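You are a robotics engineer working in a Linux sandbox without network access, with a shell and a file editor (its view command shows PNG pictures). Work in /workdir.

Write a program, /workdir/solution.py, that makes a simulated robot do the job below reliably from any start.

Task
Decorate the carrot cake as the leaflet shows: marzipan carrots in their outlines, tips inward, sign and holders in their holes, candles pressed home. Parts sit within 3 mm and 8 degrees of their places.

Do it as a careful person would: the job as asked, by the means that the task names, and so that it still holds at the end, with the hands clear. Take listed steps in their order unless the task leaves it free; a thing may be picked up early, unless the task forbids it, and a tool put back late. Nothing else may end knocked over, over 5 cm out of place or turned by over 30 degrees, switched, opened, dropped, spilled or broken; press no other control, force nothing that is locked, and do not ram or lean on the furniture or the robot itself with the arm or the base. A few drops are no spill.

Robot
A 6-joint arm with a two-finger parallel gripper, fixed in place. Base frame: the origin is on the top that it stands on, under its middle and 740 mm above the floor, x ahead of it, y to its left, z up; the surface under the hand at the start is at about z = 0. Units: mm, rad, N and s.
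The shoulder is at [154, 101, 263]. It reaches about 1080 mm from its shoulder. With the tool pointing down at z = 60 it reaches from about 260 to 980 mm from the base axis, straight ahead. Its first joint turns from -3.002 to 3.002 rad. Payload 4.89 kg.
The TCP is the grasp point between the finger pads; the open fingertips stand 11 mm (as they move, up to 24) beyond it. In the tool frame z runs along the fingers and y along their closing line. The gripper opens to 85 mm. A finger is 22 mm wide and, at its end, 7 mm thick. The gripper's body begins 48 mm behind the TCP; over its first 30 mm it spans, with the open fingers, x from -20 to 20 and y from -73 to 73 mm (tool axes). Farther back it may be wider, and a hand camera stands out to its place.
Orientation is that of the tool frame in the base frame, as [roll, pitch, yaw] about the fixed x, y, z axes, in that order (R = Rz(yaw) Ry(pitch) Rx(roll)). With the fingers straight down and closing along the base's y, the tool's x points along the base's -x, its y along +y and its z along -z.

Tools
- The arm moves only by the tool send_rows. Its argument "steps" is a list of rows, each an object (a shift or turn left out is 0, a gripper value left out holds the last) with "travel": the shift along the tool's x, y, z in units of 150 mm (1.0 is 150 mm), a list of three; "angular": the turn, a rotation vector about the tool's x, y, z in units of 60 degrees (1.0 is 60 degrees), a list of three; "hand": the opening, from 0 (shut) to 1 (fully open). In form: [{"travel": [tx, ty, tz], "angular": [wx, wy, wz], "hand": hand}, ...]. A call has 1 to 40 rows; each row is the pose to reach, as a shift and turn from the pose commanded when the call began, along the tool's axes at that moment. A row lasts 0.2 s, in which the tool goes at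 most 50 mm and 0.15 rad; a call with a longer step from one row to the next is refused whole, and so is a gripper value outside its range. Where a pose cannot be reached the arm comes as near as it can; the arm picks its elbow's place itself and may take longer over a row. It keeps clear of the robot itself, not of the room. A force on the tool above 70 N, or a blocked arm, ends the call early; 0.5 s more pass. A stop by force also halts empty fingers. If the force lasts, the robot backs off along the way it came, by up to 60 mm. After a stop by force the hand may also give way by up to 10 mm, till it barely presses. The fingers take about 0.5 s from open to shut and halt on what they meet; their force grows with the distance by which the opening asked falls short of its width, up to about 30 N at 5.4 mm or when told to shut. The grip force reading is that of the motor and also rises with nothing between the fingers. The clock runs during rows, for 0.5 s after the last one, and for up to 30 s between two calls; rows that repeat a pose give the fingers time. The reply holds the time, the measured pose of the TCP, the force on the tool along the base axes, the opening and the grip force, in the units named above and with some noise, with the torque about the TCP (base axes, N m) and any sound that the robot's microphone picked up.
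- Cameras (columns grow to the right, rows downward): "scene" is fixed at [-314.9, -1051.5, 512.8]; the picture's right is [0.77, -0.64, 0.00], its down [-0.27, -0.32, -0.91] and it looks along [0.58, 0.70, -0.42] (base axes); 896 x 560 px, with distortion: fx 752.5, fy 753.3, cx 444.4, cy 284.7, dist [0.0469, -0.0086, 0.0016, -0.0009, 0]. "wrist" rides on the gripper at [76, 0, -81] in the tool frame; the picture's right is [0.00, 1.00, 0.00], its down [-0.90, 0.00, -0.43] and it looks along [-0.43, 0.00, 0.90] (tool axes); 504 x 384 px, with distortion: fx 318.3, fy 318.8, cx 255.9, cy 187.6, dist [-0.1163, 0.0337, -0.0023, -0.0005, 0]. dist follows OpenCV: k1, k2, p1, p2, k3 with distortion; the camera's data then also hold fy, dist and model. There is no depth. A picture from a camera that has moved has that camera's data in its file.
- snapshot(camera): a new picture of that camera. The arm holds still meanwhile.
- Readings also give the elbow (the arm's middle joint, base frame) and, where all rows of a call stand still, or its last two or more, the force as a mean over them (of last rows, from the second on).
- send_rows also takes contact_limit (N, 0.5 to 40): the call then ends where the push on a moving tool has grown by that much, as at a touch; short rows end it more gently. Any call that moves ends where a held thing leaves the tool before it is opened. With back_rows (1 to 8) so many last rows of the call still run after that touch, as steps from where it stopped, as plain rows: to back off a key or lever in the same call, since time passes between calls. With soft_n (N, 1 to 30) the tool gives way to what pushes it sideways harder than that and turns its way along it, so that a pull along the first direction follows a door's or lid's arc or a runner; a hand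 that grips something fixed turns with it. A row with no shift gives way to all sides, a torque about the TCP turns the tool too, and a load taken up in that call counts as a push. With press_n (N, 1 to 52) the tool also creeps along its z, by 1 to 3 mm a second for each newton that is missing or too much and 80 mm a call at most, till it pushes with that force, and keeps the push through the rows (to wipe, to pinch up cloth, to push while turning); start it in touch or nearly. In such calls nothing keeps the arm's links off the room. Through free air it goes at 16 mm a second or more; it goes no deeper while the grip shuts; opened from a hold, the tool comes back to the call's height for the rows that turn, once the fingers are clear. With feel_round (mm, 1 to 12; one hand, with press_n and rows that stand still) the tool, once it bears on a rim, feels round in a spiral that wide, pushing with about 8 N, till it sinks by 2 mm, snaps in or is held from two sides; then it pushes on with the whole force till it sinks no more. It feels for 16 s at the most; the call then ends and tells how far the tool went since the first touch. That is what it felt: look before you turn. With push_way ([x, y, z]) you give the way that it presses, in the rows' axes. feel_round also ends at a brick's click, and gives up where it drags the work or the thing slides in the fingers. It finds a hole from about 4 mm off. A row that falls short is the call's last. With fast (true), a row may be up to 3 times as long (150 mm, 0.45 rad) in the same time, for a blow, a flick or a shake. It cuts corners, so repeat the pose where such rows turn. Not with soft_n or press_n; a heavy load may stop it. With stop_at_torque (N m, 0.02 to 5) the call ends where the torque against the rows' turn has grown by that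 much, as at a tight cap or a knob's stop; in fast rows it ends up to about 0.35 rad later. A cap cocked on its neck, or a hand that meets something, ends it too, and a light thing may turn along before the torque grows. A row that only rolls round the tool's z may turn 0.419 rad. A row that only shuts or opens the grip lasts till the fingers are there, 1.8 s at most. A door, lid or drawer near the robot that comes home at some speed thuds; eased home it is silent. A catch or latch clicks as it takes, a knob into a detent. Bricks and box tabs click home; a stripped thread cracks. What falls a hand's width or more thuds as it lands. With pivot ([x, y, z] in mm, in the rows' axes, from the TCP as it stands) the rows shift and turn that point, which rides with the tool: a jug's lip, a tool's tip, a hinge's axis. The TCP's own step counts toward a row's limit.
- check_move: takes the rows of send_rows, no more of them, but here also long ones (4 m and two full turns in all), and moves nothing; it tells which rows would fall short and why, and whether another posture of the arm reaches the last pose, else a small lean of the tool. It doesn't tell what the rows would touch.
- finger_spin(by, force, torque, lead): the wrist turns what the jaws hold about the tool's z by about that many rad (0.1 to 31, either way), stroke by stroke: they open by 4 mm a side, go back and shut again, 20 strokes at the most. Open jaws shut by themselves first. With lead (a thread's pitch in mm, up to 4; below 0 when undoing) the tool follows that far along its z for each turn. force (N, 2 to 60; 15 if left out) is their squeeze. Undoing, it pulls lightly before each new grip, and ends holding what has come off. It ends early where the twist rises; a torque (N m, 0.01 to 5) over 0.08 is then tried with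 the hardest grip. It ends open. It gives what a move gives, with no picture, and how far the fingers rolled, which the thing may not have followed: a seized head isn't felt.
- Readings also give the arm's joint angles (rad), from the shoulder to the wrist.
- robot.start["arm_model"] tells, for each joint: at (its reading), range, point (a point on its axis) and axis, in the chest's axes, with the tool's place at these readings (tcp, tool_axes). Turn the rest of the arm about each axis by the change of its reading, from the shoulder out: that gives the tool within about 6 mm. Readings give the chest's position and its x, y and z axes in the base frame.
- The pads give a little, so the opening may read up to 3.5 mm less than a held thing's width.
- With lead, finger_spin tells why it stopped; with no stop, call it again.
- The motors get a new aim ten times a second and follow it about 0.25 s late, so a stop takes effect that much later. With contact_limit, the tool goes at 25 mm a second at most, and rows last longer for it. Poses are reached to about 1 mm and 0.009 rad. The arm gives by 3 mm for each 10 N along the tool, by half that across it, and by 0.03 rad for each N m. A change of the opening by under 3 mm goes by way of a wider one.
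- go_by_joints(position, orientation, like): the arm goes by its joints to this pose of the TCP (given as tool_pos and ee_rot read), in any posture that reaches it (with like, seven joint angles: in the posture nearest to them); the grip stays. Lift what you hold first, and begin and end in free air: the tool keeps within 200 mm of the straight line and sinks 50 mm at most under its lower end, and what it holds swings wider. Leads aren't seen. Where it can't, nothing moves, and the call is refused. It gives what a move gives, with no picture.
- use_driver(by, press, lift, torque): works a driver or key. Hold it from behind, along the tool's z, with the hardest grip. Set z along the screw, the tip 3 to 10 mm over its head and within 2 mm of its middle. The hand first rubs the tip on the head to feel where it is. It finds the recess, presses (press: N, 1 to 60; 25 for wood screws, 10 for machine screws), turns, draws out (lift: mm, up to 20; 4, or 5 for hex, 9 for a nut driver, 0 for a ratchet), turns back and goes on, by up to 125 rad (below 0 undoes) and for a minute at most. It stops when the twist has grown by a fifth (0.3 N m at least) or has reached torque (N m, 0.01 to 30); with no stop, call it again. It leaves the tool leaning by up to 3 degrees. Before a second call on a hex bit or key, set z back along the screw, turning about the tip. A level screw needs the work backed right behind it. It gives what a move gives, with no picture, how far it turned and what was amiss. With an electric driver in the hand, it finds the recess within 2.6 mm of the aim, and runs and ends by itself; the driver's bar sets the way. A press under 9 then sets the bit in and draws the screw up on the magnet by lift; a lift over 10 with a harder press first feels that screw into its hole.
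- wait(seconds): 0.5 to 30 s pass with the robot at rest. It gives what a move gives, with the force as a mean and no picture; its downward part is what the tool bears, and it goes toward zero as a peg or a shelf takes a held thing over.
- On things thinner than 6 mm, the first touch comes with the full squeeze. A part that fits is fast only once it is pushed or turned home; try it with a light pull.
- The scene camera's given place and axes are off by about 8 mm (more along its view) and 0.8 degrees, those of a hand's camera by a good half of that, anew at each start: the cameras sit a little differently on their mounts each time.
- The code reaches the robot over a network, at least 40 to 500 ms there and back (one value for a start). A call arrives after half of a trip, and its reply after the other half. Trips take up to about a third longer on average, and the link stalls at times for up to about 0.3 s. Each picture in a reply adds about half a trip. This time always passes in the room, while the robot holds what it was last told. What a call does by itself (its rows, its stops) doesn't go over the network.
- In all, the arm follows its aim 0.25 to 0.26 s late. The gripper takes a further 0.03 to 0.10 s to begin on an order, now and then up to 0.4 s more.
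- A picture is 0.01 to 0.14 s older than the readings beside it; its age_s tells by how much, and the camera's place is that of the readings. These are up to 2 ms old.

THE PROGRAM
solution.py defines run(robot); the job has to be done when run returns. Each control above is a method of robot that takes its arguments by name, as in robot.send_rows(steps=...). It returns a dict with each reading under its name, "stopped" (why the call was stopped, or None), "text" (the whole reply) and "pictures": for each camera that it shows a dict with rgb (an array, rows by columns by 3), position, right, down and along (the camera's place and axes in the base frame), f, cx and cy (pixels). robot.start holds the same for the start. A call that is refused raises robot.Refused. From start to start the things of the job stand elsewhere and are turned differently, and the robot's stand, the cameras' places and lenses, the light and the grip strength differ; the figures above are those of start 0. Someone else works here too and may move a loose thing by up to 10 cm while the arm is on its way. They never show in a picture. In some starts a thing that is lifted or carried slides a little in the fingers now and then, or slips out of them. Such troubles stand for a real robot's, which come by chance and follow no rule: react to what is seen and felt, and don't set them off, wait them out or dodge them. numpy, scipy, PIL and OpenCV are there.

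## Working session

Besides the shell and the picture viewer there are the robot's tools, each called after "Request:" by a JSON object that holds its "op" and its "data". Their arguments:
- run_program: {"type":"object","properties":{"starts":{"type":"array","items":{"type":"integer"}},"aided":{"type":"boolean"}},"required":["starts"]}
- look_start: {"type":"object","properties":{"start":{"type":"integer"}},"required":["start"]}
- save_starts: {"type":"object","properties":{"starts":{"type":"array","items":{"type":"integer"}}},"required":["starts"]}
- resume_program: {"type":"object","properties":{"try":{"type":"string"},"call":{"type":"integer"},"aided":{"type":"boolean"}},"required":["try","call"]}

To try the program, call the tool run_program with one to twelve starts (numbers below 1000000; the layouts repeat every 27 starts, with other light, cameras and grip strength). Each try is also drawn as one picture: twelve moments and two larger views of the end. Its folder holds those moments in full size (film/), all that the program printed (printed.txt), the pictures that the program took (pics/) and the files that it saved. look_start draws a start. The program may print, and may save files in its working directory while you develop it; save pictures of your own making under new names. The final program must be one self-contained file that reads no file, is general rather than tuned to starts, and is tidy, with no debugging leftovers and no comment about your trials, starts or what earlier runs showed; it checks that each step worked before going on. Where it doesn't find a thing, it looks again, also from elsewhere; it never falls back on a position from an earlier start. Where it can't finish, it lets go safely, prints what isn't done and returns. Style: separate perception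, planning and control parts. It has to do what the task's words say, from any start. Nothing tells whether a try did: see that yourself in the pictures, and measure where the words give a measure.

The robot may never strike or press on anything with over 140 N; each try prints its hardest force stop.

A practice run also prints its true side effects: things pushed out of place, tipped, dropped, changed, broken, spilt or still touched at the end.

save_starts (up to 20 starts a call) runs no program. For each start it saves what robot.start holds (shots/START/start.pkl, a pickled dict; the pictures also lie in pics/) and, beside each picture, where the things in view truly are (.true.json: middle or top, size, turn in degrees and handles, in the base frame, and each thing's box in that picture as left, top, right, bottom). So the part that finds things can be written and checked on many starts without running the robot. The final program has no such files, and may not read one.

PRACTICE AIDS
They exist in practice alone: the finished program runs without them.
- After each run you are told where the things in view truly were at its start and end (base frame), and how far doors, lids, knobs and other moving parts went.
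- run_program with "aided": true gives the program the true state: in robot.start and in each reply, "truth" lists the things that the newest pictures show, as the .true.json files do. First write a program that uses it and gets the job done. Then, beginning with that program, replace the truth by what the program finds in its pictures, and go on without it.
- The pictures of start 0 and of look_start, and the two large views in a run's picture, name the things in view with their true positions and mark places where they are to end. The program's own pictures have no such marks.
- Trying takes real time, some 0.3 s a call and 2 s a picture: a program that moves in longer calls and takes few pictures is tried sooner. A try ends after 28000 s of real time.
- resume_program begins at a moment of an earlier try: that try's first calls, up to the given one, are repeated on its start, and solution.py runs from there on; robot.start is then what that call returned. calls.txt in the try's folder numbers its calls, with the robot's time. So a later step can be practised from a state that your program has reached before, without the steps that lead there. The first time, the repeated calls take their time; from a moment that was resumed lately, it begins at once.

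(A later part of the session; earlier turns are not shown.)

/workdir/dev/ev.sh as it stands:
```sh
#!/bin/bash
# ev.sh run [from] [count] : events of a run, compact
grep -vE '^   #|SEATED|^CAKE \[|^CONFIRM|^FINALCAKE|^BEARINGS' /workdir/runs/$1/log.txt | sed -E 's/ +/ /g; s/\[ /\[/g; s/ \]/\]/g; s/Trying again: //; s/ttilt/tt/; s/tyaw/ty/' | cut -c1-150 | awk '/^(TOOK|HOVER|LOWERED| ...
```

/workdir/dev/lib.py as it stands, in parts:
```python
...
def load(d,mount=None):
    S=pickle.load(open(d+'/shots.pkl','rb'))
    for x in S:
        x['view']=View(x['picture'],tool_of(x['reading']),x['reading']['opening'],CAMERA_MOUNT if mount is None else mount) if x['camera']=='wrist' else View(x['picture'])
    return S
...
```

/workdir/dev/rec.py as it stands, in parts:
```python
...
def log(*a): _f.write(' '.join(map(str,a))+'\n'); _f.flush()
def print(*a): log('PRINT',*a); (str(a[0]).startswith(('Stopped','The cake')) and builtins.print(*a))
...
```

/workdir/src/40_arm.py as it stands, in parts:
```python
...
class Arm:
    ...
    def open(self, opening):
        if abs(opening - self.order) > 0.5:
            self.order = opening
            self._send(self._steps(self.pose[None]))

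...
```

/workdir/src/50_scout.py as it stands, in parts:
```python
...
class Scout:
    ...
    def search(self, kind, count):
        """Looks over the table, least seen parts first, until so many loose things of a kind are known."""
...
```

```bash
cd /workdir; for k in carrot holder sign candle; do echo -n "$k: "; for s in 0 5 8 9 12 13 14 16 18 19 20 26; do echo -n "$s:$(grep -c "SEATED $k" runs/015_start$s/log.txt)/$(grep -c "DOUBT $k" runs/015_start$s/log.txt) "; done; echo; done; grep -h -E 'DOUBT (carrot|sign|candle)' runs/015_*/log.txt | sed -E 's/ +/ /g' | shuf -n 14 --random-source=solution.py | cut -c1-130; echo; for s in 0 9 13 14 16 20 26 12; do echo "$s: $(grep -h PRINT runs/015_start$s/log.txt | sed -E 's/Trying again: //; s/in row [0-9]+//; s/; the comm.*//' | sort | uniq -c | sed -E 's/ +/ /g; s/PRINT //' | tr '\n' ';' | cut -c1-420)"; done
```

```text
carrot: 0:33/0 5:4/0 8:11/0 9:33/0 12:114/0 13:34/0 14:41/4 16:80/4 18:6/0 19:6/0 20:33/0 26:89/0 
holder: 0:30/0 5:0/0 8:0/0 9:30/2 12:61/15 13:30/3 14:34/3 16:68/1 18:0/0 19:0/0 20:30/8 26:78/12 
sign: 0:5/0 5:0/0 8:0/0 9:5/0 12:0/0 13:5/0 14:6/0 16:5/0 18:0/0 19:0/0 20:5/0 26:0/0 
candle: 0:10/0 5:0/0 8:0/0 9:10/0 12:0/0 13:10/0 14:11/0 16:10/0 18:0/0 19:0/0 20:10/0 26:0/0 
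DOUBT carrot 0 0.78 [ 0. -2. -0.5] [ 0.3 0.8 -1.9] err [-0.1 0.1 -0.5] ttilt 0 tyaw 88.0
DOUBT carrot 0 0.86 [ 0.6 -2.2 0.8] [ 0.8 -0.1 -4.7] err [-0.2 -0.2 1. ] ttilt 0 tyaw 85.0
DOUBT carrot 0 0.79 [ 0.6 -2.1 -0.1] [-0.1 1. -4.9] err [-0.3 -0.2 0.2] ttilt 0 tyaw 85.0
DOUBT carrot 0 0.75 [-0.2 -2.1 -0.5] [ 0.8 1. -1.7] err [-0. -0.1 -0.5] ttilt 0 tyaw 88.0
DOUBT carrot 0 0.77 [ 0. -2. -0.6] [-0.2 0.3 -1.9] err [-0.1 0.1 -0.6] ttilt 0 tyaw 88.0
DOUBT carrot 0 0.83 [ 0.8 -2.1 -0.2] [ 1.2 0.1 -4.4] err [ 0.1 -0.2 0. ] ttilt 0 tyaw 85.0
DOUBT carrot 0 0.85 [-0. -2. 0.] [ 0.3 -2.1 -2. ] err [-0.1 -0.1 -0.3] ttilt 0 tyaw 88.0
DOUBT carrot 0 0.72 [ 0.5 -2.4 -0.7] [-0.4 1.1 -5. ] err [-0. -0.3 -0.3] ttilt 0 tyaw 85.0

0:  1 The cake is decorated.;
9:  1 The cake is decorated.;
13:  1 The cake is decorated.; 1 the carrot is no longer where it was.;
14:  1 A carrot is not in its place.; 1 The cake is decorated.; 1 a move ended early: stopped : the held thing left the tool; 1 the fingers did not get hold of the carrot.; 1 the hand cannot bring the carrot there.;
16:  1 A carrot is not in its place.; 1 The cake is decorated.; 1 a move ended early: stopped : the held thing left the tool; 1 the fingers did not get hold of the carrot.; 13 the fingers did not get hold of the holder.; 1 the holder is no longer where it was.;
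20:  1 The cake is decorated.;
26:  1 Stopped: it has taken too many tries. Not on the cake: 1 holder(s), 1 sign(s), 4 candle(s).; 1 the fingers did not get hold of the holder.; 1 the hand cannot bring the carrot there.; 23 the hand cannot bring the holder there.;
12:  3 A holder is not in its place.; 1 Stopped: it has taken too many tries. Not on the cake: 2 holder(s), 1 sign(s), 4 candle(s).; 2 the hand cannot bring the holder there.; 28 the holder does not go into its place.; 1 the holder is no longer where it was.;
```

```bash
cd /workdir; for s in 0 9 13 14 16 20; do echo == $s; dev/ev.sh 015_start$s 1 400 200 | grep -B1 -A1 -E 'PRINT [^T]|LOWERED False|GONE|SLOW|exhaus' | grep -v '^--' | sed -E 's/err \[[^]]*\]//g; s/ ty -?[0-9.]+//g' | head -12; done
```

```text
== 0
EXAMINE holder [-14.2 -422.8 7.] tilt 180 yaw 132  tt 180
picks exhausted 0 15 s | TAKE holder grip 0 w16 o32 30v pad(8,3) | TOOK True 16.0 | HOVER seat -1 drop 9.0 44^ part tilt 105
EXAMINE holder [43.4 -769.5 18.6] GONE
EXAMINE holder [-31.3 -738.8 8.] tilt 90 yaw -83  tt 90 | TAKE holder grip 0 w16 o32 0 pad(0,5) | TOOK True 15.6 | HOVER seat -1 drop 0.5 0 part tilt 90
== 9
EXAMINE carrot [57.7 -307.4 16.5] tilt 0 yaw -151  tt 1 | TAKE carrot grip 0 w16 o32 14^ pad(-5,4) | TOOK False 32.0 | TAKE carrot grip 0 w16 o32 14v pad(5,4) | TOOK False 3
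picks exhausted 2 0 s | TAKE carrot grip 0 w16 o32 14^ pad(-3,3) | TOOK False 32.0 | TAKE carrot grip 0 w16 o32 14v pad(2,3) | TOOK False 32.0
picks exhausted 2 3 s | TAKE carrot grip rough w16 o32 14^ pad(-5,3) | TOOK False 32.0 | TAKE carrot grip rough w16 o32 14v pad(5,3) | TOOK False 32.0 | TAKE carrot grip rough w16 o32 30^ pad(-9,2) | 
EXAMINE carrot [13.4 -692.5 8.4] tilt 52 yaw -134  tt 54 | TAKE carrot grip 0 w16 o32 7 pad(0,3) | TOOK True 15.2 | HOVER seat -1 drop 4.0 10 part tilt 35
EXAMINE holder [24.1 -578.8 7.] tilt 180 yaw -22  tt 180
picks exhausted 0 7 s
picks exhausted 0 22 s | TAKE holder grip 0 w16 o32 14v pad(7,3) | TOOK True 16.1 | HOVER seat -1 drop 9.0 59^ part tilt 105
EXAMINE holder [151. -765. 17.6] GONE
EXAMINE holder [124.6 -770. 8.] tilt 90 yaw 17  tt 90 | TAKE holder grip 0 w16 o32 15v pad(0,4) | TOOK True 15.8 | HOVER seat 2 drop 6.0 75^ part tilt 0 | IH 0.38 err [0.1 0.
EXAMINE holder [342.3 -307. 19.7] tilt 93 yaw 109  tt 92
picks exhausted 0 5 s | TAKE holder grip 1 w4 o20 3 pad(5,5) | TOOK True 3.7 | HOVER seat -1 drop 0.5 0 part tilt 90
EXAMINE holder [9.3 -688.7 8.] tilt 90 yaw 46  tt 92 | TAKE holder grip 0 w16 o32 30v pad(2,3) | TOOK True 16.0 | HOVER seat 1 drop 6.0 60^ part tilt 0 | IH 0.49 err [0. 0. 0
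== 13
EXAMINE carrot [595.8 299.1 16.5] tilt 0 yaw 84  tt 0 | TAKE carrot grip 0 w16 o32 0 pad(0,5)
PRINT the carrot is no longer where it was.
EXAMINE carrot [507.8 419.9 6.5] tilt 0 yaw 84  tt 0 | TAKE carrot grip 0 w16 o32 0 pad(0,5) | TOOK True 15.7 | HOVER seat 1 drop 0.0 0 part tilt 0 | IH 0.90 err [-0.3 0.2 -
EXAMINE carrot [595.8 299.1 16.5] GONE
EXAMINE carrot [536.8 273.2 16.5] tilt 0 yaw 93  tt 0 | TAKE carrot grip 0 w16 o32 0 pad(0,5) | TOOK True 15.4 | HOVER seat 2 drop 0.0 0 part tilt 0 | IH 0.93 err [-0.2 -0.1 
EXAMINE holder [309.7 -22.3 7.] tilt 180 yaw -154  tt 180
picks exhausted 0 9 s | TAKE holder grip 0 w16 o32 15v pad(-2,0) | TOOK True 15.9 | HOVER seat -1 drop 4.0 60^ part tilt 105
EXAMINE holder [346.3 -167.8 8.] tilt 90 yaw 93  tt 90 | TAKE holder grip 0 w16 o32 29v pad(2,3) | TOOK False 32.1 | TAKE holder grip 0 w16 o32 44v pad(5,4) | TOOK False 32.1
picks exhausted 4 0 s | TAKE holder grip 0 w16 o32 0 pad(0,5) | TOOK True 16.0 | HOVER seat -1 drop 0.5 0 part tilt 90
EXAMINE holder [347.9 -149.1 8.1] tilt 90 yaw 89  tt 90 | TAKE holder grip 0 w16 o32 30v pad(2,3) | TOOK True 15.5 | HOVER seat 1 drop 6.0 60^ part tilt 0 | IH 0.48 err [-0.5 
EXAMINE holder [462.9 -153.9 7.] tilt 180 yaw -32  tt 180
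picks exhausted 0 5 s
== 14
EXAMINE carrot [64.7 -256.1 6.5] tilt 0 yaw -109  tt 0 | TAKE carrot grip rough w16 o32 7 pad(5,-2) | TOOK False 32.1 | TAKE carrot grip rough w16 o32 33^ pad(-9,-3)
PRINT the fingers did not get hold of the carrot.
EXAMINE carrot [63.1 -253.1 6.5] tilt 0 yaw -109  tt 0 | TAKE carrot grip rough w16 o32 7 pad(8,-2) | TOOK False 32.5 | TAKE carrot grip rough w16 o32 33^ pad(-8,-3) | TO
PRINT the hand cannot bring the carrot there.
EXAMINE carrot [66.5 -280.9 62.3] GONE
EXAMINE carrot [39.1 -270.9 5.9] tilt 131 yaw -176  tt 128
EXAMINE carrot [38.9 -270.9 5.8] tilt 131 yaw -176  tt 128 | TAKE carrot grip rough w34 o50 60^ pad(-7,-4) | TOOK True 7.8
PRINT a move ended early: stopped in row 4: the held thing left the tool; the commanded pose is now the measured one.
EXAMINE carrot [35.4 -267.5 5.9] tilt 129 yaw 150  tt 128 | TAKE carrot grip rough w16 o32 60^ pad(-8,-2) | TOOK True 12.4 | HOVER seat -1 drop 9.0 54v part tilt 70
EXAMINE carrot [106. -679.9 24.8] GONE
EXAMINE carrot [124. -677.4 6.5] tilt 0 yaw -149  tt 0 | TAKE carrot grip 0 w16 o32 0 pad(0,5) | TOOK True 15.5 | HOVER seat 1 drop 0.0 0 part tilt 0 | IH 0.84 err [-0.1 0.
EXAMINE holder [451.3 -331.4 18.6] tilt 93 yaw 19  tt 92
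== 16
EXAMINE carrot [306. -194.5 8.3] tilt 2 yaw 175  tt 0 | TAKE carrot grip 0 w16 o32 29v pad(3,0) | TOOK True 12.3
PRINT a move ended early: stopped in row 5: the held thing left the tool; the commanded pose is now the measured one.
DOUBT carrot 0 0.86 [0.6 -2.2 0.8] [0.8 -0.1 -4.7]  tt 0
DOUBT carrot 0 0.72 [0.5 -2.4 -0.7] [-0.4 1.1 -5.]  tt 0
PRINT A carrot is not in its place.
EXAMINE carrot [214.4 -420.2 83.5] tilt 0 yaw 85  tt 0 | TAKE carrot grip 0 w16 o32 0 pad(0,5) | TOOK True 15.8 | HOVER seat 0 drop 0.0 0 part tilt 0 | IH 0.92 err [-0.9 1.2
EXAMINE carrot [302.4 -195.2 8.2] tilt 6 yaw 176  tt 0 | TAKE carrot grip 0 w16 o32 6 pad(0,4) | TOOK False 32.1 | TAKE carrot grip 0 w16 o32 11v pad(0,3)
PRINT the fingers did not get hold of the carrot.
EXAMINE carrot [302.5 -195.6 6.6] tilt 0 yaw 174  tt 0 | TAKE carrot grip 0 w16 o32 0 pad(7,4) | TOOK True 15.3 | HOVER seat 2 drop 0.0 0 part tilt 0 | IH 0.88 err [0.1 -0
CAKE NOT CONFIRMED | HOVER seat 2 drop 6.0 75^ part tilt 0 | IH 0.57  tt 0 | LOWERED True [0. 0.] 
EXAMINE holder [72.8 -323.9 36.] GONE
EXAMINE holder [68.5 -324.3 19.3] tilt 174 yaw -86  tt 46
== 20
EXAMINE carrot [267.4 -334.5 16.5] tilt 0 yaw -85  tt 0 | TAKE carrot grip 0 w16 o32 0 pad(0,5) | TOOK True 15.6 | HOVER seat 2 drop 0.0 0 part tilt 0 | IH 0.86 err [-0.1 -0.
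EXAMINE carrot [110.9 -319.2 16.5] GONE
EXAMINE carrot [91.7 -309.5 6.6] tilt 168 yaw -105  tt 164 | TAKE carrot grip 0 w16 o25 65^ pad(-8,0) | TOOK True 15.6 | HOVER seat -1 drop 0.5 44v part tilt 60
EXAMINE carrot [55.7 -770. 27.3] GONE
EXAMINE carrot [70.5 -777. 8.1] tilt 70 yaw 4  tt 68 | TAKE carrot grip 1 w14 o18 20 pad(5,1) | TOOK True 13.1 | HOVER seat -1 drop 9.0 40 part tilt 50
EXAMINE carrot [121.1 -852.7 6.7] tilt 111 yaw -3  tt 115 | TAKE carrot grip rough w15 o31 30v pad(5,3) | TOOK True 14.6 | HOVER seat -1 drop 0.5 65^ part tilt 60
EXAMINE carrot [56.2 -770.3 27.9] GONE
EXAMINE carrot [48.1 -796.3 7.6] tilt 116 yaw -156  tt 115 | TAKE carrot grip rough w15 o31 30v pad(5,4) | TOOK True 14.6 | HOVER seat -1 drop 0.5 65^ part tilt 60
EXAMINE carrot [50.2 -687. 6.3] tilt 112 yaw -151  tt 115 | TAKE carrot grip rough w15 o31 45v pad(7,3) | TOOK True 14.8 | HOVER seat -1 drop 0.5 51^ part tilt 60
EXAMINE carrot [20.5 -769.6 26.9] GONE
EXAMINE carrot [32.4 -750.4 7.4] tilt 163 yaw 11  tt 164 | TAKE carrot grip 0 w16 o32 48v pad(7,4) | TOOK True 15.3 | HOVER seat -1 drop 0.5 59^ part tilt 60
EXAMINE holder [54.3 -614.4 7.] tilt 180 yaw -141  tt 180
```

```bash
cd /workdir; F='s/ ty -?[0-9.]+//g'; dev/ev.sh 015_start16 1 400 200 | grep -A8 'tilt 174' | sed -E "$F" | head -9;  dev/ev.sh 015_start16 1 400 240 | grep -A5 'no longer' | sed -E "$F" | head -7; echo == 26;  dev/ev.sh 015_start26 1 400 260 | grep -m1 -B3 -A4 'cannot bring the holder' | sed -E "$F"; grep -m6 REFUSED runs/015_start26/log.txt | cut -c1-250; grep -c REFUSED runs/015_*/log.txt | sed 's/.*start//; s/.log.txt//' | tr '\n' ' '; echo; grep -h REFUSED runs/015_*/log.txt | sed -E 's/.*REFUSED //; s/[-0-9.]+/N/g' | sort | uniq -c | sort -rn | head -5 | cut -c1-250
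```

```text
EXAMINE holder [68.5 -324.3 19.3] tilt 174 yaw -86 err [8.5 0.6 16.8] tt 46
picks exhausted 0 5 s
picks exhausted 0 12 s | TAKE holder grip 0 w16 o32 30v pad(7,3)
PRINT the holder is no longer where it was.
EXAMINE holder [51.4 -309.7 8.] tilt 90 yaw -102 err [-0.5 -0.4 0.] tt 90 | TAKE holder grip rough w33 o49 33^ pad(-8,-4)
PRINT the fingers did not get hold of the holder.
EXAMINE holder [68.7 -324.1 21.5] tilt 168 yaw 88 err [7.6 -2. 18.9] tt 46
picks exhausted 0 11 s
picks exhausted 0 16 s | TAKE holder grip 0 w16 o32 26v pad(0,4) | TOOK True 14.5 | HOVER seat -1 drop 9.0 60^ part tilt 105
PRINT the holder is no longer where it was.
EXAMINE holder [51.4 -309.7 8.] tilt 90 yaw -102 err [-0.5 -0.4 0.] tt 90 | TAKE holder grip rough w33 o49 33^ pad(-8,-4)
PRINT the fingers did not get hold of the holder.
EXAMINE holder [68.7 -324.1 21.5] tilt 168 yaw 88 err [7.6 -2. 18.9] tt 46
picks exhausted 0 11 s
picks exhausted 0 16 s | TAKE holder grip 0 w16 o32 26v pad(0,4) | TOOK True 14.5 | HOVER seat -1 drop 9.0 60^ part tilt 105
== 26
CAKE NOT CONFIRMED | HOVER seat 3 drop 6.0 60^ part tilt 0 | IH 0.58 err [-0.5 0.7 -1.6] tt 1 | LOWERED True [0. 0.] 
EXAMINE holder [339.7 -721.5 8.] tilt 90 yaw 21 err [-0.1 0.1 -0.] tt 90 | TAKE holder grip 1 w4 o20 14^ pad(2,3) | TOOK True 3.9 | HOVER seat -1 drop 0.5 14^ part tilt 90
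EXAMINE holder [266.3 -770.6 8.] tilt 90 yaw 0 err [-0.2 0.3 -0.] tt 90 | TAKE holder grip 0 w16 o32 30v pad(2,3) | TOOK True 15.5
PRINT the hand cannot bring the holder there. | HOVER seat -1 drop 0.5 0 part tilt 60
DOUBT holder 3 0.33 [-1.8 1.5 -3.] [-1.8 1. -0.] err [-2.4 1.3 -3.6] tt 0
EXAMINE holder [297.1 -808.9 8.1] tilt 90 yaw -0 err [-0.4 0.1 0.1] tt 90 | TAKE holder grip 0 w16 o32 30v pad(2,3) | TOOK True 15.7
PRINT the hand cannot bring the holder there. | HOVER seat -1 drop 0.5 0 part tilt 60
DOUBT holder 2 0.31 [-1. -2.6 -3.1] [0.8 -0.1 -0.] err [-1.1 -1.9 -3.8] tt 0
   #528 check REFUSED would fall short: row 21 (row 21: the arm would meet the robot's body; short by 24.0 mm and 0.07 rad; another posture of the arm reaches the last pose)
   #870 check REFUSED would fall short: row 40 (row 40: the arm would meet the robot's body; short by 69.0 mm and 0.0 rad; another posture of the arm reaches the last pose)
   #918 check REFUSED would fall short: row 40 (row 40: the arm would meet the robot's body; short by 67.0 mm and 0.0 rad; another posture of the arm reaches the last pose)
   #966 check REFUSED would fall short: row 40 (row 40: the arm would meet the robot's body; short by 68.0 mm and 0.0 rad; no clear posture reaches the last pose from here; it does with the tool turned by [-0.192, -0.087, 
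   #1004 check REFUSED would fall short: row 40 (row 40: the arm would meet the robot's body; short by 65.0 mm and 0.0 rad; another posture of the arm reaches the last pose)
   #1042 check REFUSED would fall short: row 40 (row 40: the arm would meet the robot's body; short by 65.0 mm and 0.0 rad; another posture of the arm reaches the last pose)
0:0 12:0 13:4 14:1 16:1 18:0 19:2 20:0 26:29 5:5 8:1 9:6 
     26 would fall short: row N (row N: the arm would meet the robot's body; short by N mm and N rad; another posture of the arm reaches the last pose)
     12 would fall short: row N (row N: the arm would meet the robot's body; short by N mm and N rad; no clear posture reaches the last pose from here; it does with the tool turned by [N, N, N
      4 would fall short: row N, N, N, N (row N: the arm would meet the robot's body; short by N mm and N rad; no clear posture reaches the last pose from here; it does with the tool turned by [N
      2 would fall short: row N, N (row N: the arm would meet the robot's body; short by N mm and N rad; no clear posture reaches the last pose from here; it does with the tool turned by [N, N
      2 would fall short: row N, N (row N: the arm would meet the robot's body; short by N mm and N rad; another posture of the arm reaches the last pose)
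```

```bash
cd /workdir; cat > dev/ih.py <<'EOF'
import re,glob,sys,numpy as np
np.set_printoptions(suppress=True,precision=1,linewidth=200)
D={}
for f in glob.glob(f'/workdir/runs/{sys.argv[1]}_start*/log.txt'):
    kind=None;first=False
    for l in open(f):
        if l.startswith('TAKE'): kind=l.split()[1]; first=True
        if l.startswith('HOVER'): lean=int(re.search(r'drop \S+ (\d+)',l).group(1))
        if l.startswith('INHAND') and first and 'err' in l:
            first=False
            v=[np.array(x.split(),float) for x in re.findall(r'\[([^]]*)\]',l)]
            k=kind+('L' if lean>45 else '')
            D.setdefault(k,[]).append((f.split('/')[3][9:],float(l.split()[1]),*v[:3],int(l.split('ttilt')[1].split()[0])))
for k,R in D.items():
    e=np.array([r[4] for r in R]); print(k,len(R),'score',np.percentile([r[1] for r in R],[0,50]).round(2),'shift sd',np.std([r[2] for r in R],0),'rot sd',np.std([r[3] for r in R],0),'err mean',e.mean(0),'sd',e.std(0))
    for r in R:
        if np.abs(r[4]).max()>1.5 or np.abs(r[3]).max()>5: print('    ',*r)
EOF
./py dev/ih.py 015; grep -h -B1 'left the tool' runs/015_*/log.txt | grep 'rows' | cut -c1-110
```

```text
carrot 32 score [0.8 0.9] shift sd [0.7 0.2 1. ] rot sd [0.4 2.  1.1] err mean [-0.  -0.  -0.6] sd [0.5 0.5 0.5]
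     8 0.91 [ 0.3 -0.1 -0.3] [ 0.5 -0.7  0.3] [-0.2 -0.2 -1.7] 2
     16 0.85 [-0.  -0.4  1.1] [-0.4 -0.7  4.5] [ 1.6 -0.8  0.5] 14
     16 0.88 [ 1.  -0.2 -2.8] [-0.2  5.2 -0.3] [ 0.1 -0.8 -0.2] 1
holderL 57 score [0.1 0.5] shift sd [0.9 0.1 0.8] rot sd [0.1 1.  0.2] err mean [-0.1  0.1  0.1] sd [0.5 0.5 0.5]
     12 0.24 [2.8 0.  2.2] [-0.   1.2 -0.3] [1.7 2.  0.2] 6
     20 0.6 [-1.9  0.  -1.1] [0.1 0.6 0.1] [-0.5  1.6  0.2] 1
     9 0.46 [-1.3 -0.  -0.6] [-0.   0.9  0.1] [ 0.1 -0.   1.7] 3
holder 3 score [0.6 0.7] shift sd [0.2 0.  0.4] rot sd [0.5 2.7 0.2] err mean [-0.1  0.  -0. ] sd [0.2 0.3 0.2]
sign 6 score [0.4 0.6] shift sd [0.4 0.  0.4] rot sd [0.2 0.8 0.4] err mean [-0.2 -0.1 -0.2] sd [0.4 0.4 0.5]
candle 24 score [0.1 0.5] shift sd [0.3 0.1 0.3] rot sd [0.4 1.2 0.1] err mean [-0.1  0.1 -0.4] sd [0.3 0.2 0.3]
     9 0.1 [-1.4  0.  -0.8] [-0.9 -6.3 -0.3] [0.3 0.3 0. ] 0
carrotL 1 score [0.9 0.9] shift sd [0. 0. 0.] rot sd [0. 0. 0.] err mean [-1.1  0.2  0.4] sd [0. 0. 0.]
   #172 t=319.4 rows 20 {'contact_limit': 3.0} [71.6, -290.6, 90.0] [-162.  -29.   62.] F [0.5, -0.4, -0.1] o 
   #247 t=493.5 rows 5  [57.4, -275.5, 32.5] [-164.  -58.  130.] F [-0.5, -0.5, -0.8] o 0.0 26.3 STOP stopped 
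   #143 t=244.4 rows 5  [313.8, -195.2, 38.6] [180.  30.  -5.] F [0.6, -0.1, 0.5] o 0.0 18.3 STOP stopped in r
   #268 t=513.6 rows 5  [140.3, -235.6, 35.9] [-156.   43.  -79.] F [0.1, -0.1, 0.0] o 0.0 19.4 STOP stopped i
   #134 t=239.8 rows 2  [184.1, -153.5, 28.7] [-180.  -30.  162.] F [0.9, 0.5, 0.5] o 32.7 0.1  
   #135 t=241.4 rows 1  [184.7, -154.0, 30.4] [-180.  -30.  162.] F [1.2, 0.3, -0.9] o 0.0 16.1 STOP stopped i
   #166 t=288.8 rows 2  [356.1, -166.9, 32.6] [-172.    0.  141.] F [0.0, -0.5, -0.3] o 32.3 0.1  
   #167 t=290.5 rows 1  [356.2, -166.9, 36.4] [-172.    0.  141.] F [0.1, 0.3, 2.9] o 0.0 17.1 STOP stopped in
   #277 t=482.1 rows 6  [372.9, -162.0, 93.7] [-163.  -14.  142.] F [-0.2, 0.2, -0.2] o 12.9 23.1  
   #279 t=487.0 rows 27  [409.8, -369.3, 226.3] [-168.  -12.  155.] F [0.6, 0.1, -0.2] o 0.2 16.4 STOP stopped
   #88 t=182.9 rows 5  [315.8, -164.9, 43.8] [-162.   -1.  130.] F [0.2, -1.3, 0.2] o 0.0 19.7 STOP stopped in
   #79 t=148.8 rows 5  [671.4, -150.4, 40.2] [-172.    0. -173.] F [0.2, 0.2, 0.9] o 0.0 29.7 STOP stopped in 
```

```bash
cd /workdir
cat dev/t_plan.py dev/truth.py; ./py - <<'EOF'
import pickle
W=pickle.load(open('/workdir/dev/worlds.pkl','rb')); print(type(W),list(W)[:30]); k=list(W)[0]; print(type(W[k]), [type(x) for x in W[k]])
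EOF
```

```text
from t_shape import *
import os
if not os.path.exists('dev/worlds.pkl'):
    W={}
    for name,K,mid in (('marzipan carrot',CARROT,[-5,0,0]),('candle holder',HOLDER,[0,0,-9.5])):
        for s,t,V,w in cases(name):
            F=spot_parts(V,K,w,np.array(t['centre']),45)
            W.setdefault(s,[]).append((K.name,min(F,key=lambda f:gap(carry(f[0],mid),t['centre']))[0]))
    pickle.dump(W,open('dev/worlds.pkl','wb'))
W=pickle.load(open('dev/worlds.pkl','rb')); KK={k.name:k for k in LEAFLET_ORDER}
for s in (map(int,sys.argv[1:]) if sys.argv[1:] else W):
    w=World(tboard(s),C[s][1]); w.parts=[Part(KK[n],frame_along(p[:3,2],p[:3,3]) if KK[n].round else p) for n,p in W[s]]
    w.parts+=[Part(SIGN,w.board@shift([*SIGN_STAND,68]))]+[Part(CANDLE,w.board@shift([x,CANDLE_RACK_Y,41])) for x in RACK_HOLES_X]
    G=Grasps(Paths(Kinematics(TR.start(s)),w)); out=[]
    todo=list(w.parts)
    while todo:
        part=todo.pop(0); t=time.time(); K=part.kind; res='NONE'
        for gname,goals in (('seat',lambda:G.seats(K)),('bench',lambda:G.benches(K,part.position,part))):
            goals=goals()
            for gi,grip in enumerate(K.grips+list(rough_grips(part))*(gname=='bench')):
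                pk=next(G.picks(part,grip,goals),None)
                if pk: break
            if pk: break
        w.parts.remove(part)
        if pk:
            T=part.pose@pk.grasp; put=next(G.puts(Part(K,inverse(pk.grasp)),pk.grip.width,goals,T),None)
            T2=put.pose@pk.grasp; c=carry(inverse(pk.grasp),grip.frame[:3,3]); f=lambda T:'%d%s'%(np.degrees(angle_between(T[:3,2],-Z)),'^' if T[2,0]>0.1 else 'v' if T[2,0]<-0.1 else '')
            res=f"{gname}{gi} {f(T)}>{f(T2)} ({c[0]:.0f},{fingertip(pk.grip.width)-c[2]:.0f}) o{pk.opening-pk.grip.width:.0f} d{put.drop:.0f}"
        if pk and put.seat<0 and not hasattr(part,'again'):
            P=frame_along(put.pose[:3,2]*[1,1,0],[*put.pose[:2,3],8+w.ground(put.pose[:3,3])]) if K.round else shift([*put.pose[:2,3],6.5+w.ground(put.pose[:3,3])])@turn(Z,np.arctan2(put.pose[1,0],put.pose[0,0]))
            n=Part(K,P); n.again=1; w.parts.append(n); todo.insert(0,n); res+=' to%d'%np.degrees(angle_between(put.pose[:3,2],Z))
        else:
            seat=put.seat if pk and put.seat>=0 else G.seats(K).seats[0]
            w.parts.append(Part(K,w.seat(K,seat),seat))
        dt=time.time()-t
        if not (res.startswith('seat0') and K is not HOLDER and dt<4 and pk.opening-pk.grip.width>10 and put.drop==0): out.append(f"{K.name[:3]}{np.degrees(angle_between(part.pose[:3,2],Z)):.0f}: {res}"+f" {dt:.0f}s"*(dt>4))
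    print(s,' | '.join(out),flush=True)
import pickle,json,numpy as np,glob
np.set_printoptions(suppress=True,linewidth=200,precision=2)
def things(s):
    T=[]
    for f in sorted(glob.glob(f'/workdir/shots/{s}/pics/*.true.json')):
        for t in json.load(open(f))['things']:
            if not any(u['name']==t['name'] and u['centre']==t['centre'] for u in T): T.append(t)
    return T
def board(s):
    T=things(s); c=[t for t in T if t['name']=='birthday candle']; g=[t for t in T if t['name']=='birthday sign']
    a=np.radians(c[0]['yaw']-90) 
    if g: a=np.radians(g[0]['yaw']+90)
    R=np.array([[np.cos(a),-np.sin(a)],[np.sin(a),np.cos(a)]])
    if len(c)==4: b=np.mean([t['centre'][:2] for t in c],0)-R@[-22.5,-210]
    else: b=np.array(g[0]['centre'][:2])-R@[97,180]
    return b,a
def start(s): return pickle.load(open(f'/workdir/shots/{s}/start.pkl','rb'))
if __name__=='__main__':
  for s in range(27):
    st=start(s); T=things(s); b,a=board(s); ck=[t for t in T if t['name']=='carrot cake'][0]
    R=np.array([[np.cos(a),-np.sin(a)],[np.sin(a),np.cos(a)]])
    print(s,len(T),'board',b.round(),round(np.degrees(a)),'cake',ck['centre'],((ck['centre'][:2]-b)@R).round(),ck['yaw'],'tool',st['tool_pos'],round(st['ee_rot'][2],2),'cam',st['pictures']['scene']['position'])
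  print(st.keys(), st['pictures']['scene'].keys())
<class 'dict'> [0, 1, 2, 3, 5, 6, 8, 9, 10, 11, 12, 13, 14, 18, 19, 20]
<class 'list'> [<class 'tuple'>, <class 'tuple'>, <class 'tuple'>, <class 'tuple'>, <class 'tuple'>, <class 'tuple'>, <class 'tuple'>]
```

```bash
cd /workdir && wc -l src/* dev/*.py && cat src/00_head.py src/10_hand.py src/15_things.py
```

```text
   166 src/00_head.py
    56 src/10_hand.py
    44 src/15_things.py
   125 src/16_kinds.py
    85 src/17_world.py
   204 src/20_view.py
   192 src/22_find.py
   158 src/24_parts.py
    75 src/30_plan_arm.py
   125 src/32_plan_path.py
   213 src/34_plan_grasp.py
    95 src/40_arm.py
   298 src/50_scout.py
   227 src/60_hands.py
    35 dev/ba0.py
    39 dev/ba1.py
    41 dev/base0.py
    45 dev/base1.py
     5 dev/build.py
    11 dev/crops.py
     7 dev/ed.py
    29 dev/ex1.py
    23 dev/ex2.py
    38 dev/ex3.py
    25 dev/ex4.py
    29 dev/ex5.py
    24 dev/ex6.py
    59 dev/fit_shape.py
    17 dev/ih.py
    24 dev/lib.py
    14 dev/mont.py
    24 dev/probe.py
    82 dev/rec.py
    23 dev/rect0.py
     5 dev/shots.py
  2051 dev/solution_012.py
    37 dev/survey.py
    25 dev/t.py
    12 dev/t_board.py
    13 dev/t_cal.py
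    20 dev/t_dbg.py
    18 dev/t_dbg2.py
    12 dev/t_det.py
    17 dev/t_map.py
    37 dev/t_plan.py
    15 dev/t_seat.py
    27 dev/t_shape.py
    15 dev/t_surv.py
    23 dev/truth.py
  4984 total
"""Decorates the carrot cake in the leaflet's order: carrots, holders, sign, candles.

The file has five parts: geometry, the shapes of things, perception, planning and control, and ends
with the job itself. Lengths are in mm, angles in rad, and a pose is a 4 x 4 matrix.
"""
from contextlib import suppress
from dataclasses import dataclass, field
from functools import cached_property, lru_cache
from itertools import islice, product

import cv2
import numpy as np
from scipy import ndimage
from scipy.spatial import KDTree
from scipy.spatial.transform import Rotation

# ======================================================================================
# Geometry
# ======================================================================================

X, Y, Z = np.eye(3)
DEG = np.pi / 180


def unit(v):
    v = np.asarray(v, float)
    return v / np.maximum(np.linalg.norm(v, axis=-1, keepdims=True), 1e-9)


def dot(a, b):
    return np.sum(a * b, axis=-1)


def pose_of(rotation, position):
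    """Pose(s) from rotation matrices and positions, which broadcast."""
    rotation, position = np.asarray(rotation, float), np.asarray(position, float)
    pose = np.zeros(np.broadcast_shapes(rotation.shape[:-2], position.shape[:-1]) + (4, 4))
    pose[..., :3, :3], pose[..., :3, 3], pose[..., 3, 3] = rotation, position, 1
    return pose


def shift(vector):
    return pose_of(np.eye(3), vector)


def turn(axis, angle=1.0):
    """Turn(s) about an axis through the origin; without an angle, the axis is a rotation vector."""
    vector = np.asarray(angle, float)[..., None] * np.asarray(axis, float)
    matrix = Rotation.from_rotvec(vector.reshape(-1, 3)).as_matrix()
    return pose_of(matrix.reshape(vector.shape + (3,)), np.zeros(3))


def inverse(pose):
    rotation = np.swapaxes(pose[..., :3, :3], -1, -2)
    return pose_of(rotation, -(rotation @ pose[..., :3, 3:])[..., 0])


def carry(pose, points):
    """Points of a frame, given in the frame in which its pose is given."""
    points = np.asarray(points, float)
    if points.ndim == 1:
        return pose[..., :3, :3] @ points + pose[..., :3, 3]
    return points @ np.swapaxes(pose[..., :3, :3], -1, -2) + pose[..., None, :3, 3]


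def nudged(pose, step):
    """The pose, shifted by step[:3] and turned by step[3:], both in its own axes."""
    return pose @ shift(step[:3]) @ turn(step[3:6])


def rotation_vector(pose):
    return Rotation.from_matrix(pose[..., :3, :3]).as_rotvec()


def angle_between(a, b):
    return np.arccos(np.clip(dot(unit(a), unit(b)), -1, 1))


def gap(a, b):
    return float(np.linalg.norm(np.asarray(a) - b))


def straight(start, goal, stride):
    """Poses from after the start to the goal, at most `stride` mm and 0.1 rad apart."""
    move = inverse(start) @ goal
    count = int(max(np.linalg.norm(move[:3, 3]) / stride, np.linalg.norm(rotation_vector(move)) / 0.1)) + 1
    shares = np.arange(1, count + 1)[:, None] / count
    return start @ shift(shares * move[:3, 3]) @ turn(shares * rotation_vector(move))


def frame_along(z_axis, position):
    """A pose with the given z axis and a level y axis."""
    z_axis = unit(z_axis)
    y_axis = unit(np.cross(Z, z_axis)) if abs(z_axis[2]) < 0.9999 else Y
    return pose_of(np.stack([np.cross(y_axis, z_axis), y_axis, z_axis], axis=1), position)


def grid(*axes):
    return np.array(list(product(*axes)), float)


def corners(low, high):
    return grid(*zip(low, high))


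def circle(radius, height=0.0, count=24):
    angle = np.arange(count) * 2 * np.pi / count
    return np.stack([radius * np.cos(angle), radius * np.sin(angle), np.full(count, height)], axis=1)


def lathe(*stations):
    """Points on circles round z, one for each (radius, height)."""
    return np.concatenate([circle(radius, height) for radius, height in stations])


def beads(start, end, radius, count):
    """A row of spheres (x, y, z, radius)."""
    return np.c_[np.linspace(start, end, count), np.full(count, float(radius))]


@dataclass
class Solid:
    """A box (three half sizes), or a cylinder round z (two); a tube has its wall's middle at `ring`."""

    pose: np.ndarray
    half: np.ndarray
    ring: float = 0.0

    @classmethod
    def box(cls, frame, low, high):
        return cls(frame @ shift(np.add(low, high) / 2), np.subtract(high, low) / 2)

    @classmethod
    def cylinder(cls, frame, radius, low, high, ring=0.0):
        return cls(frame @ shift([0, 0, (low + high) / 2]), np.array([radius, (high - low) / 2]), ring)

    def moved(self, frame):
        return Solid(frame @ self.pose, self.half, self.ring)

    def points(self):
        """A few points all over the surface."""
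        if len(self.half) == 3:
            return carry(self.pose, grid(*[(-1, 0, 1)] * 3) * self.half)
        return carry(self.pose, np.concatenate([circle(self.half[0], end * self.half[1], 8) for end in (-1, 0, 1)]))

    def distance(self, points):
        """Signed distance of points from the surface."""
        local = self.pose[:3, :3].T @ points.reshape(-1, 3).T - (self.pose[:3, 3] @ self.pose[:3, :3])[:, None]
        if len(self.half) == 2:
            local = np.stack([np.sqrt(local[0] ** 2 + local[1] ** 2) - self.ring, local[2]])
        over = np.abs(local) - self.half[:, None]
        outside = np.sqrt(np.sum(np.maximum(over, 0) ** 2, axis=0))
        return (outside + np.minimum(over.max(axis=0), 0)).reshape(points.shape[:-1])


def clearance(solids, clouds, most, radii=0.0):
    """How far each cloud of points (or of spheres) keeps from all solids, cut off at `most`."""
    flat = clouds.reshape(-1, *clouds.shape[-2:])
    middles = (flat[:, 0] + flat[:, -1] + flat[:, flat.shape[1] // 2]) / 3
    reach = np.max(np.linalg.norm(flat - middles[:, None], axis=-1) + radii, axis=-1)
    least = np.full(len(flat), float(most))
    for solid in solids:
        near = solid.distance(middles) - reach < least
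        if near.any():
            least[near] = np.minimum(least[near], (solid.distance(flat[near]) - radii).min(axis=-1))
    return least.reshape(clouds.shape[:-2])

# ======================================================================================
# Shapes: the robot
# ======================================================================================

FULL_OPENING = 85.0
PAD_HALF_WIDTH = 11.0
PAD_LENGTH = 37.5
CAMERA_MOUNT = shift([76.9, 0, -82.9]) @ turn(Y, -25.5 * DEG) @ turn(Z, 90 * DEG)
TOOL_DOWN = turn(Y, np.pi)
ROBOT_STAND = [Solid.box(np.eye(4), [-120, -220, 60], [160, 120, 100]),
               Solid.cylinder(np.eye(4), 125, 0, 60),
               Solid.cylinder(shift([60, 0, 0]), 76, 100, 330),
               Solid.cylinder(shift([-75, -180, 0]), 30, 100, 1200)]


def fingertip(opening):
    """How far the fingertips stand beyond the TCP."""
    return 23.9 - 57 + np.sqrt(57 ** 2 - (opening / 2 - 6.5) ** 2)


def both_fingers(points):
    return np.concatenate([points, points * np.r_[1, -1, np.ones(points.shape[1] - 2)]])


def finger_boxes(opening):
    """Pad, finger and knuckle on the tool's +y side, as (low, high) corners."""
    inner, tip = opening / 2, fingertip(opening)
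    return [([-PAD_HALF_WIDTH, inner, tip - PAD_LENGTH], [PAD_HALF_WIDTH, inner + 7, tip]),
            ([-PAD_HALF_WIDTH, inner + 7, tip - PAD_LENGTH], [PAD_HALF_WIDTH, inner + 13.5, tip - 6]),
            ([-15, inner, tip - 58], [15, inner + 31, tip - PAD_LENGTH])]


@lru_cache(maxsize=None)
def finger_points(opening):
    """Points on the surface of both fingers; the tips' eight corners come first."""
    inner, tip = opening / 2, fingertip(opening)
    across, edges = np.linspace(-PAD_HALF_WIDTH, PAD_HALF_WIDTH, 7), [-PAD_HALF_WIDTH, PAD_HALF_WIDTH]
    levels = tip - np.array([6, 11, 17, 23, 30, 37])
    rest = np.concatenate([grid(across[1:-1], [inner, inner + 7], [tip]),
                           grid(across[::2], [inner + 13.5], levels),
                           grid(edges, [inner, inner + 7], levels)])
    return np.concatenate([both_fingers(grid(edges, [inner, inner + 7], [tip])), both_fingers(rest)])


@lru_cache(maxsize=None)
def hand_spheres(opening):
    """Spheres that cover the hand behind its fingers, camera included."""
    inner, tip = opening / 2, fingertip(opening)
    knuckle, elbow = [inner + 24, tip - 48], [55 + 0.08 * opening, -67 - 0.22 * opening]
    side = [beads([x, inner + 8, tip - 45], [x, *knuckle], 9, 3) for x in (-8, 8)]
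    side += [beads([x, *knuckle], [x, *elbow], 10, 5) for x in (-8, 8)]
    side += [beads([0, 12, -66], [0, 24, -84], 23, 2), beads([0, inner + 8, tip - 58], [0, 14, -75], 17, 2),
             beads([-42, 8, -91], [-42, 8, -108], 17, 2), beads([79, 7, -98], [58, 0, -113], 20, 2)]
    return np.concatenate([both_fingers(np.concatenate(side)), beads([0, 0, -118], [0, 0, -178], 42, 3)])



# ======================================================================================
# Shapes: the board and the cake
# ======================================================================================

# The board's frame lies on the table under its middle, x toward the leaflet and y toward the paper.
BOARD_HALF = np.array([150.0, 235.0])
BOARD_TOP = 10.0
PAPER = np.array([[-131.0, 135.0], [49.0, 225.0]])
RACK_HOLES_X = (-105, -50, 5, 60)
CANDLE_RACK_Y = -210
SIGN_STAND = np.array([97.0, 180.0])
WORK_AREA = np.array([[-330.0, -420.0], [175.0, 370.0]])
CLUTTER_HEIGHT = 105.0


def furniture(board):
    """The board, its racks, the leaflet and the room behind it."""
    leaflet = board @ shift([163, 0, 0]) @ turn(Y, 27 * DEG)
    return [Solid.box(board, [*-BOARD_HALF, -20], [*BOARD_HALF, BOARD_TOP]),
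            Solid.box(board, [-121, -165, 0], [76, -135, 31]),
            Solid.box(board, [-121, -225, 0], [76, -195, 22]),
            Solid.box(board, [82, 145, 0], [112, 215, 26]),
            Solid.box(leaflet, [0, -212, 0], [30, 212, 300]),
            Solid.box(board, [355, -1500, 0], [600, 1500, 1500]),
            Solid.box(board, [135, -1500, 620], [600, 1500, 1500])]


# The cake's frame lies on its axis, level with the middle of its rings, x toward the sign's holes.
RING_LEVEL = 68.8
RING_RADIUS = 6.5
ICING_LEVEL = -2.0
OUTLINE_LEVEL = -0.3
HOLDER_HOLES = np.array([[38.18, 38.18, 0], [38.18, -38.18, 0], [-38.18, -38.18, 0], [-38.18, 38.18, 0]])
SIGN_HOLES = np.array([[64.0, 18, 0], [64.0, -18, 0]])
RINGS = np.concatenate([HOLDER_HOLES, SIGN_HOLES])
OUTLINE_HEADINGS = (90 * DEG, 180 * DEG, 270 * DEG)
OUTLINE = np.array([[18, 0], [20, 5], [52, 11.2], [70, 10.5], [70, -10.5], [52, -11.2], [20, -5]])
CAKE_SOLIDS = [Solid.cylinder(np.eye(4), 105, -RING_LEVEL, -54),
               Solid.cylinder(np.eye(4), 82, -RING_LEVEL, ICING_LEVEL),
               Solid.cylinder(np.eye(4), 4.5, ICING_LEVEL, 4.5, ring=77.5),
               *(Solid.cylinder(shift(ring), RING_RADIUS, ICING_LEVEL, 1) for ring in RINGS)]
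TABLE = Solid.box(np.eye(4), [-2000, -2000, -100], [2000, 2000, 0])
```

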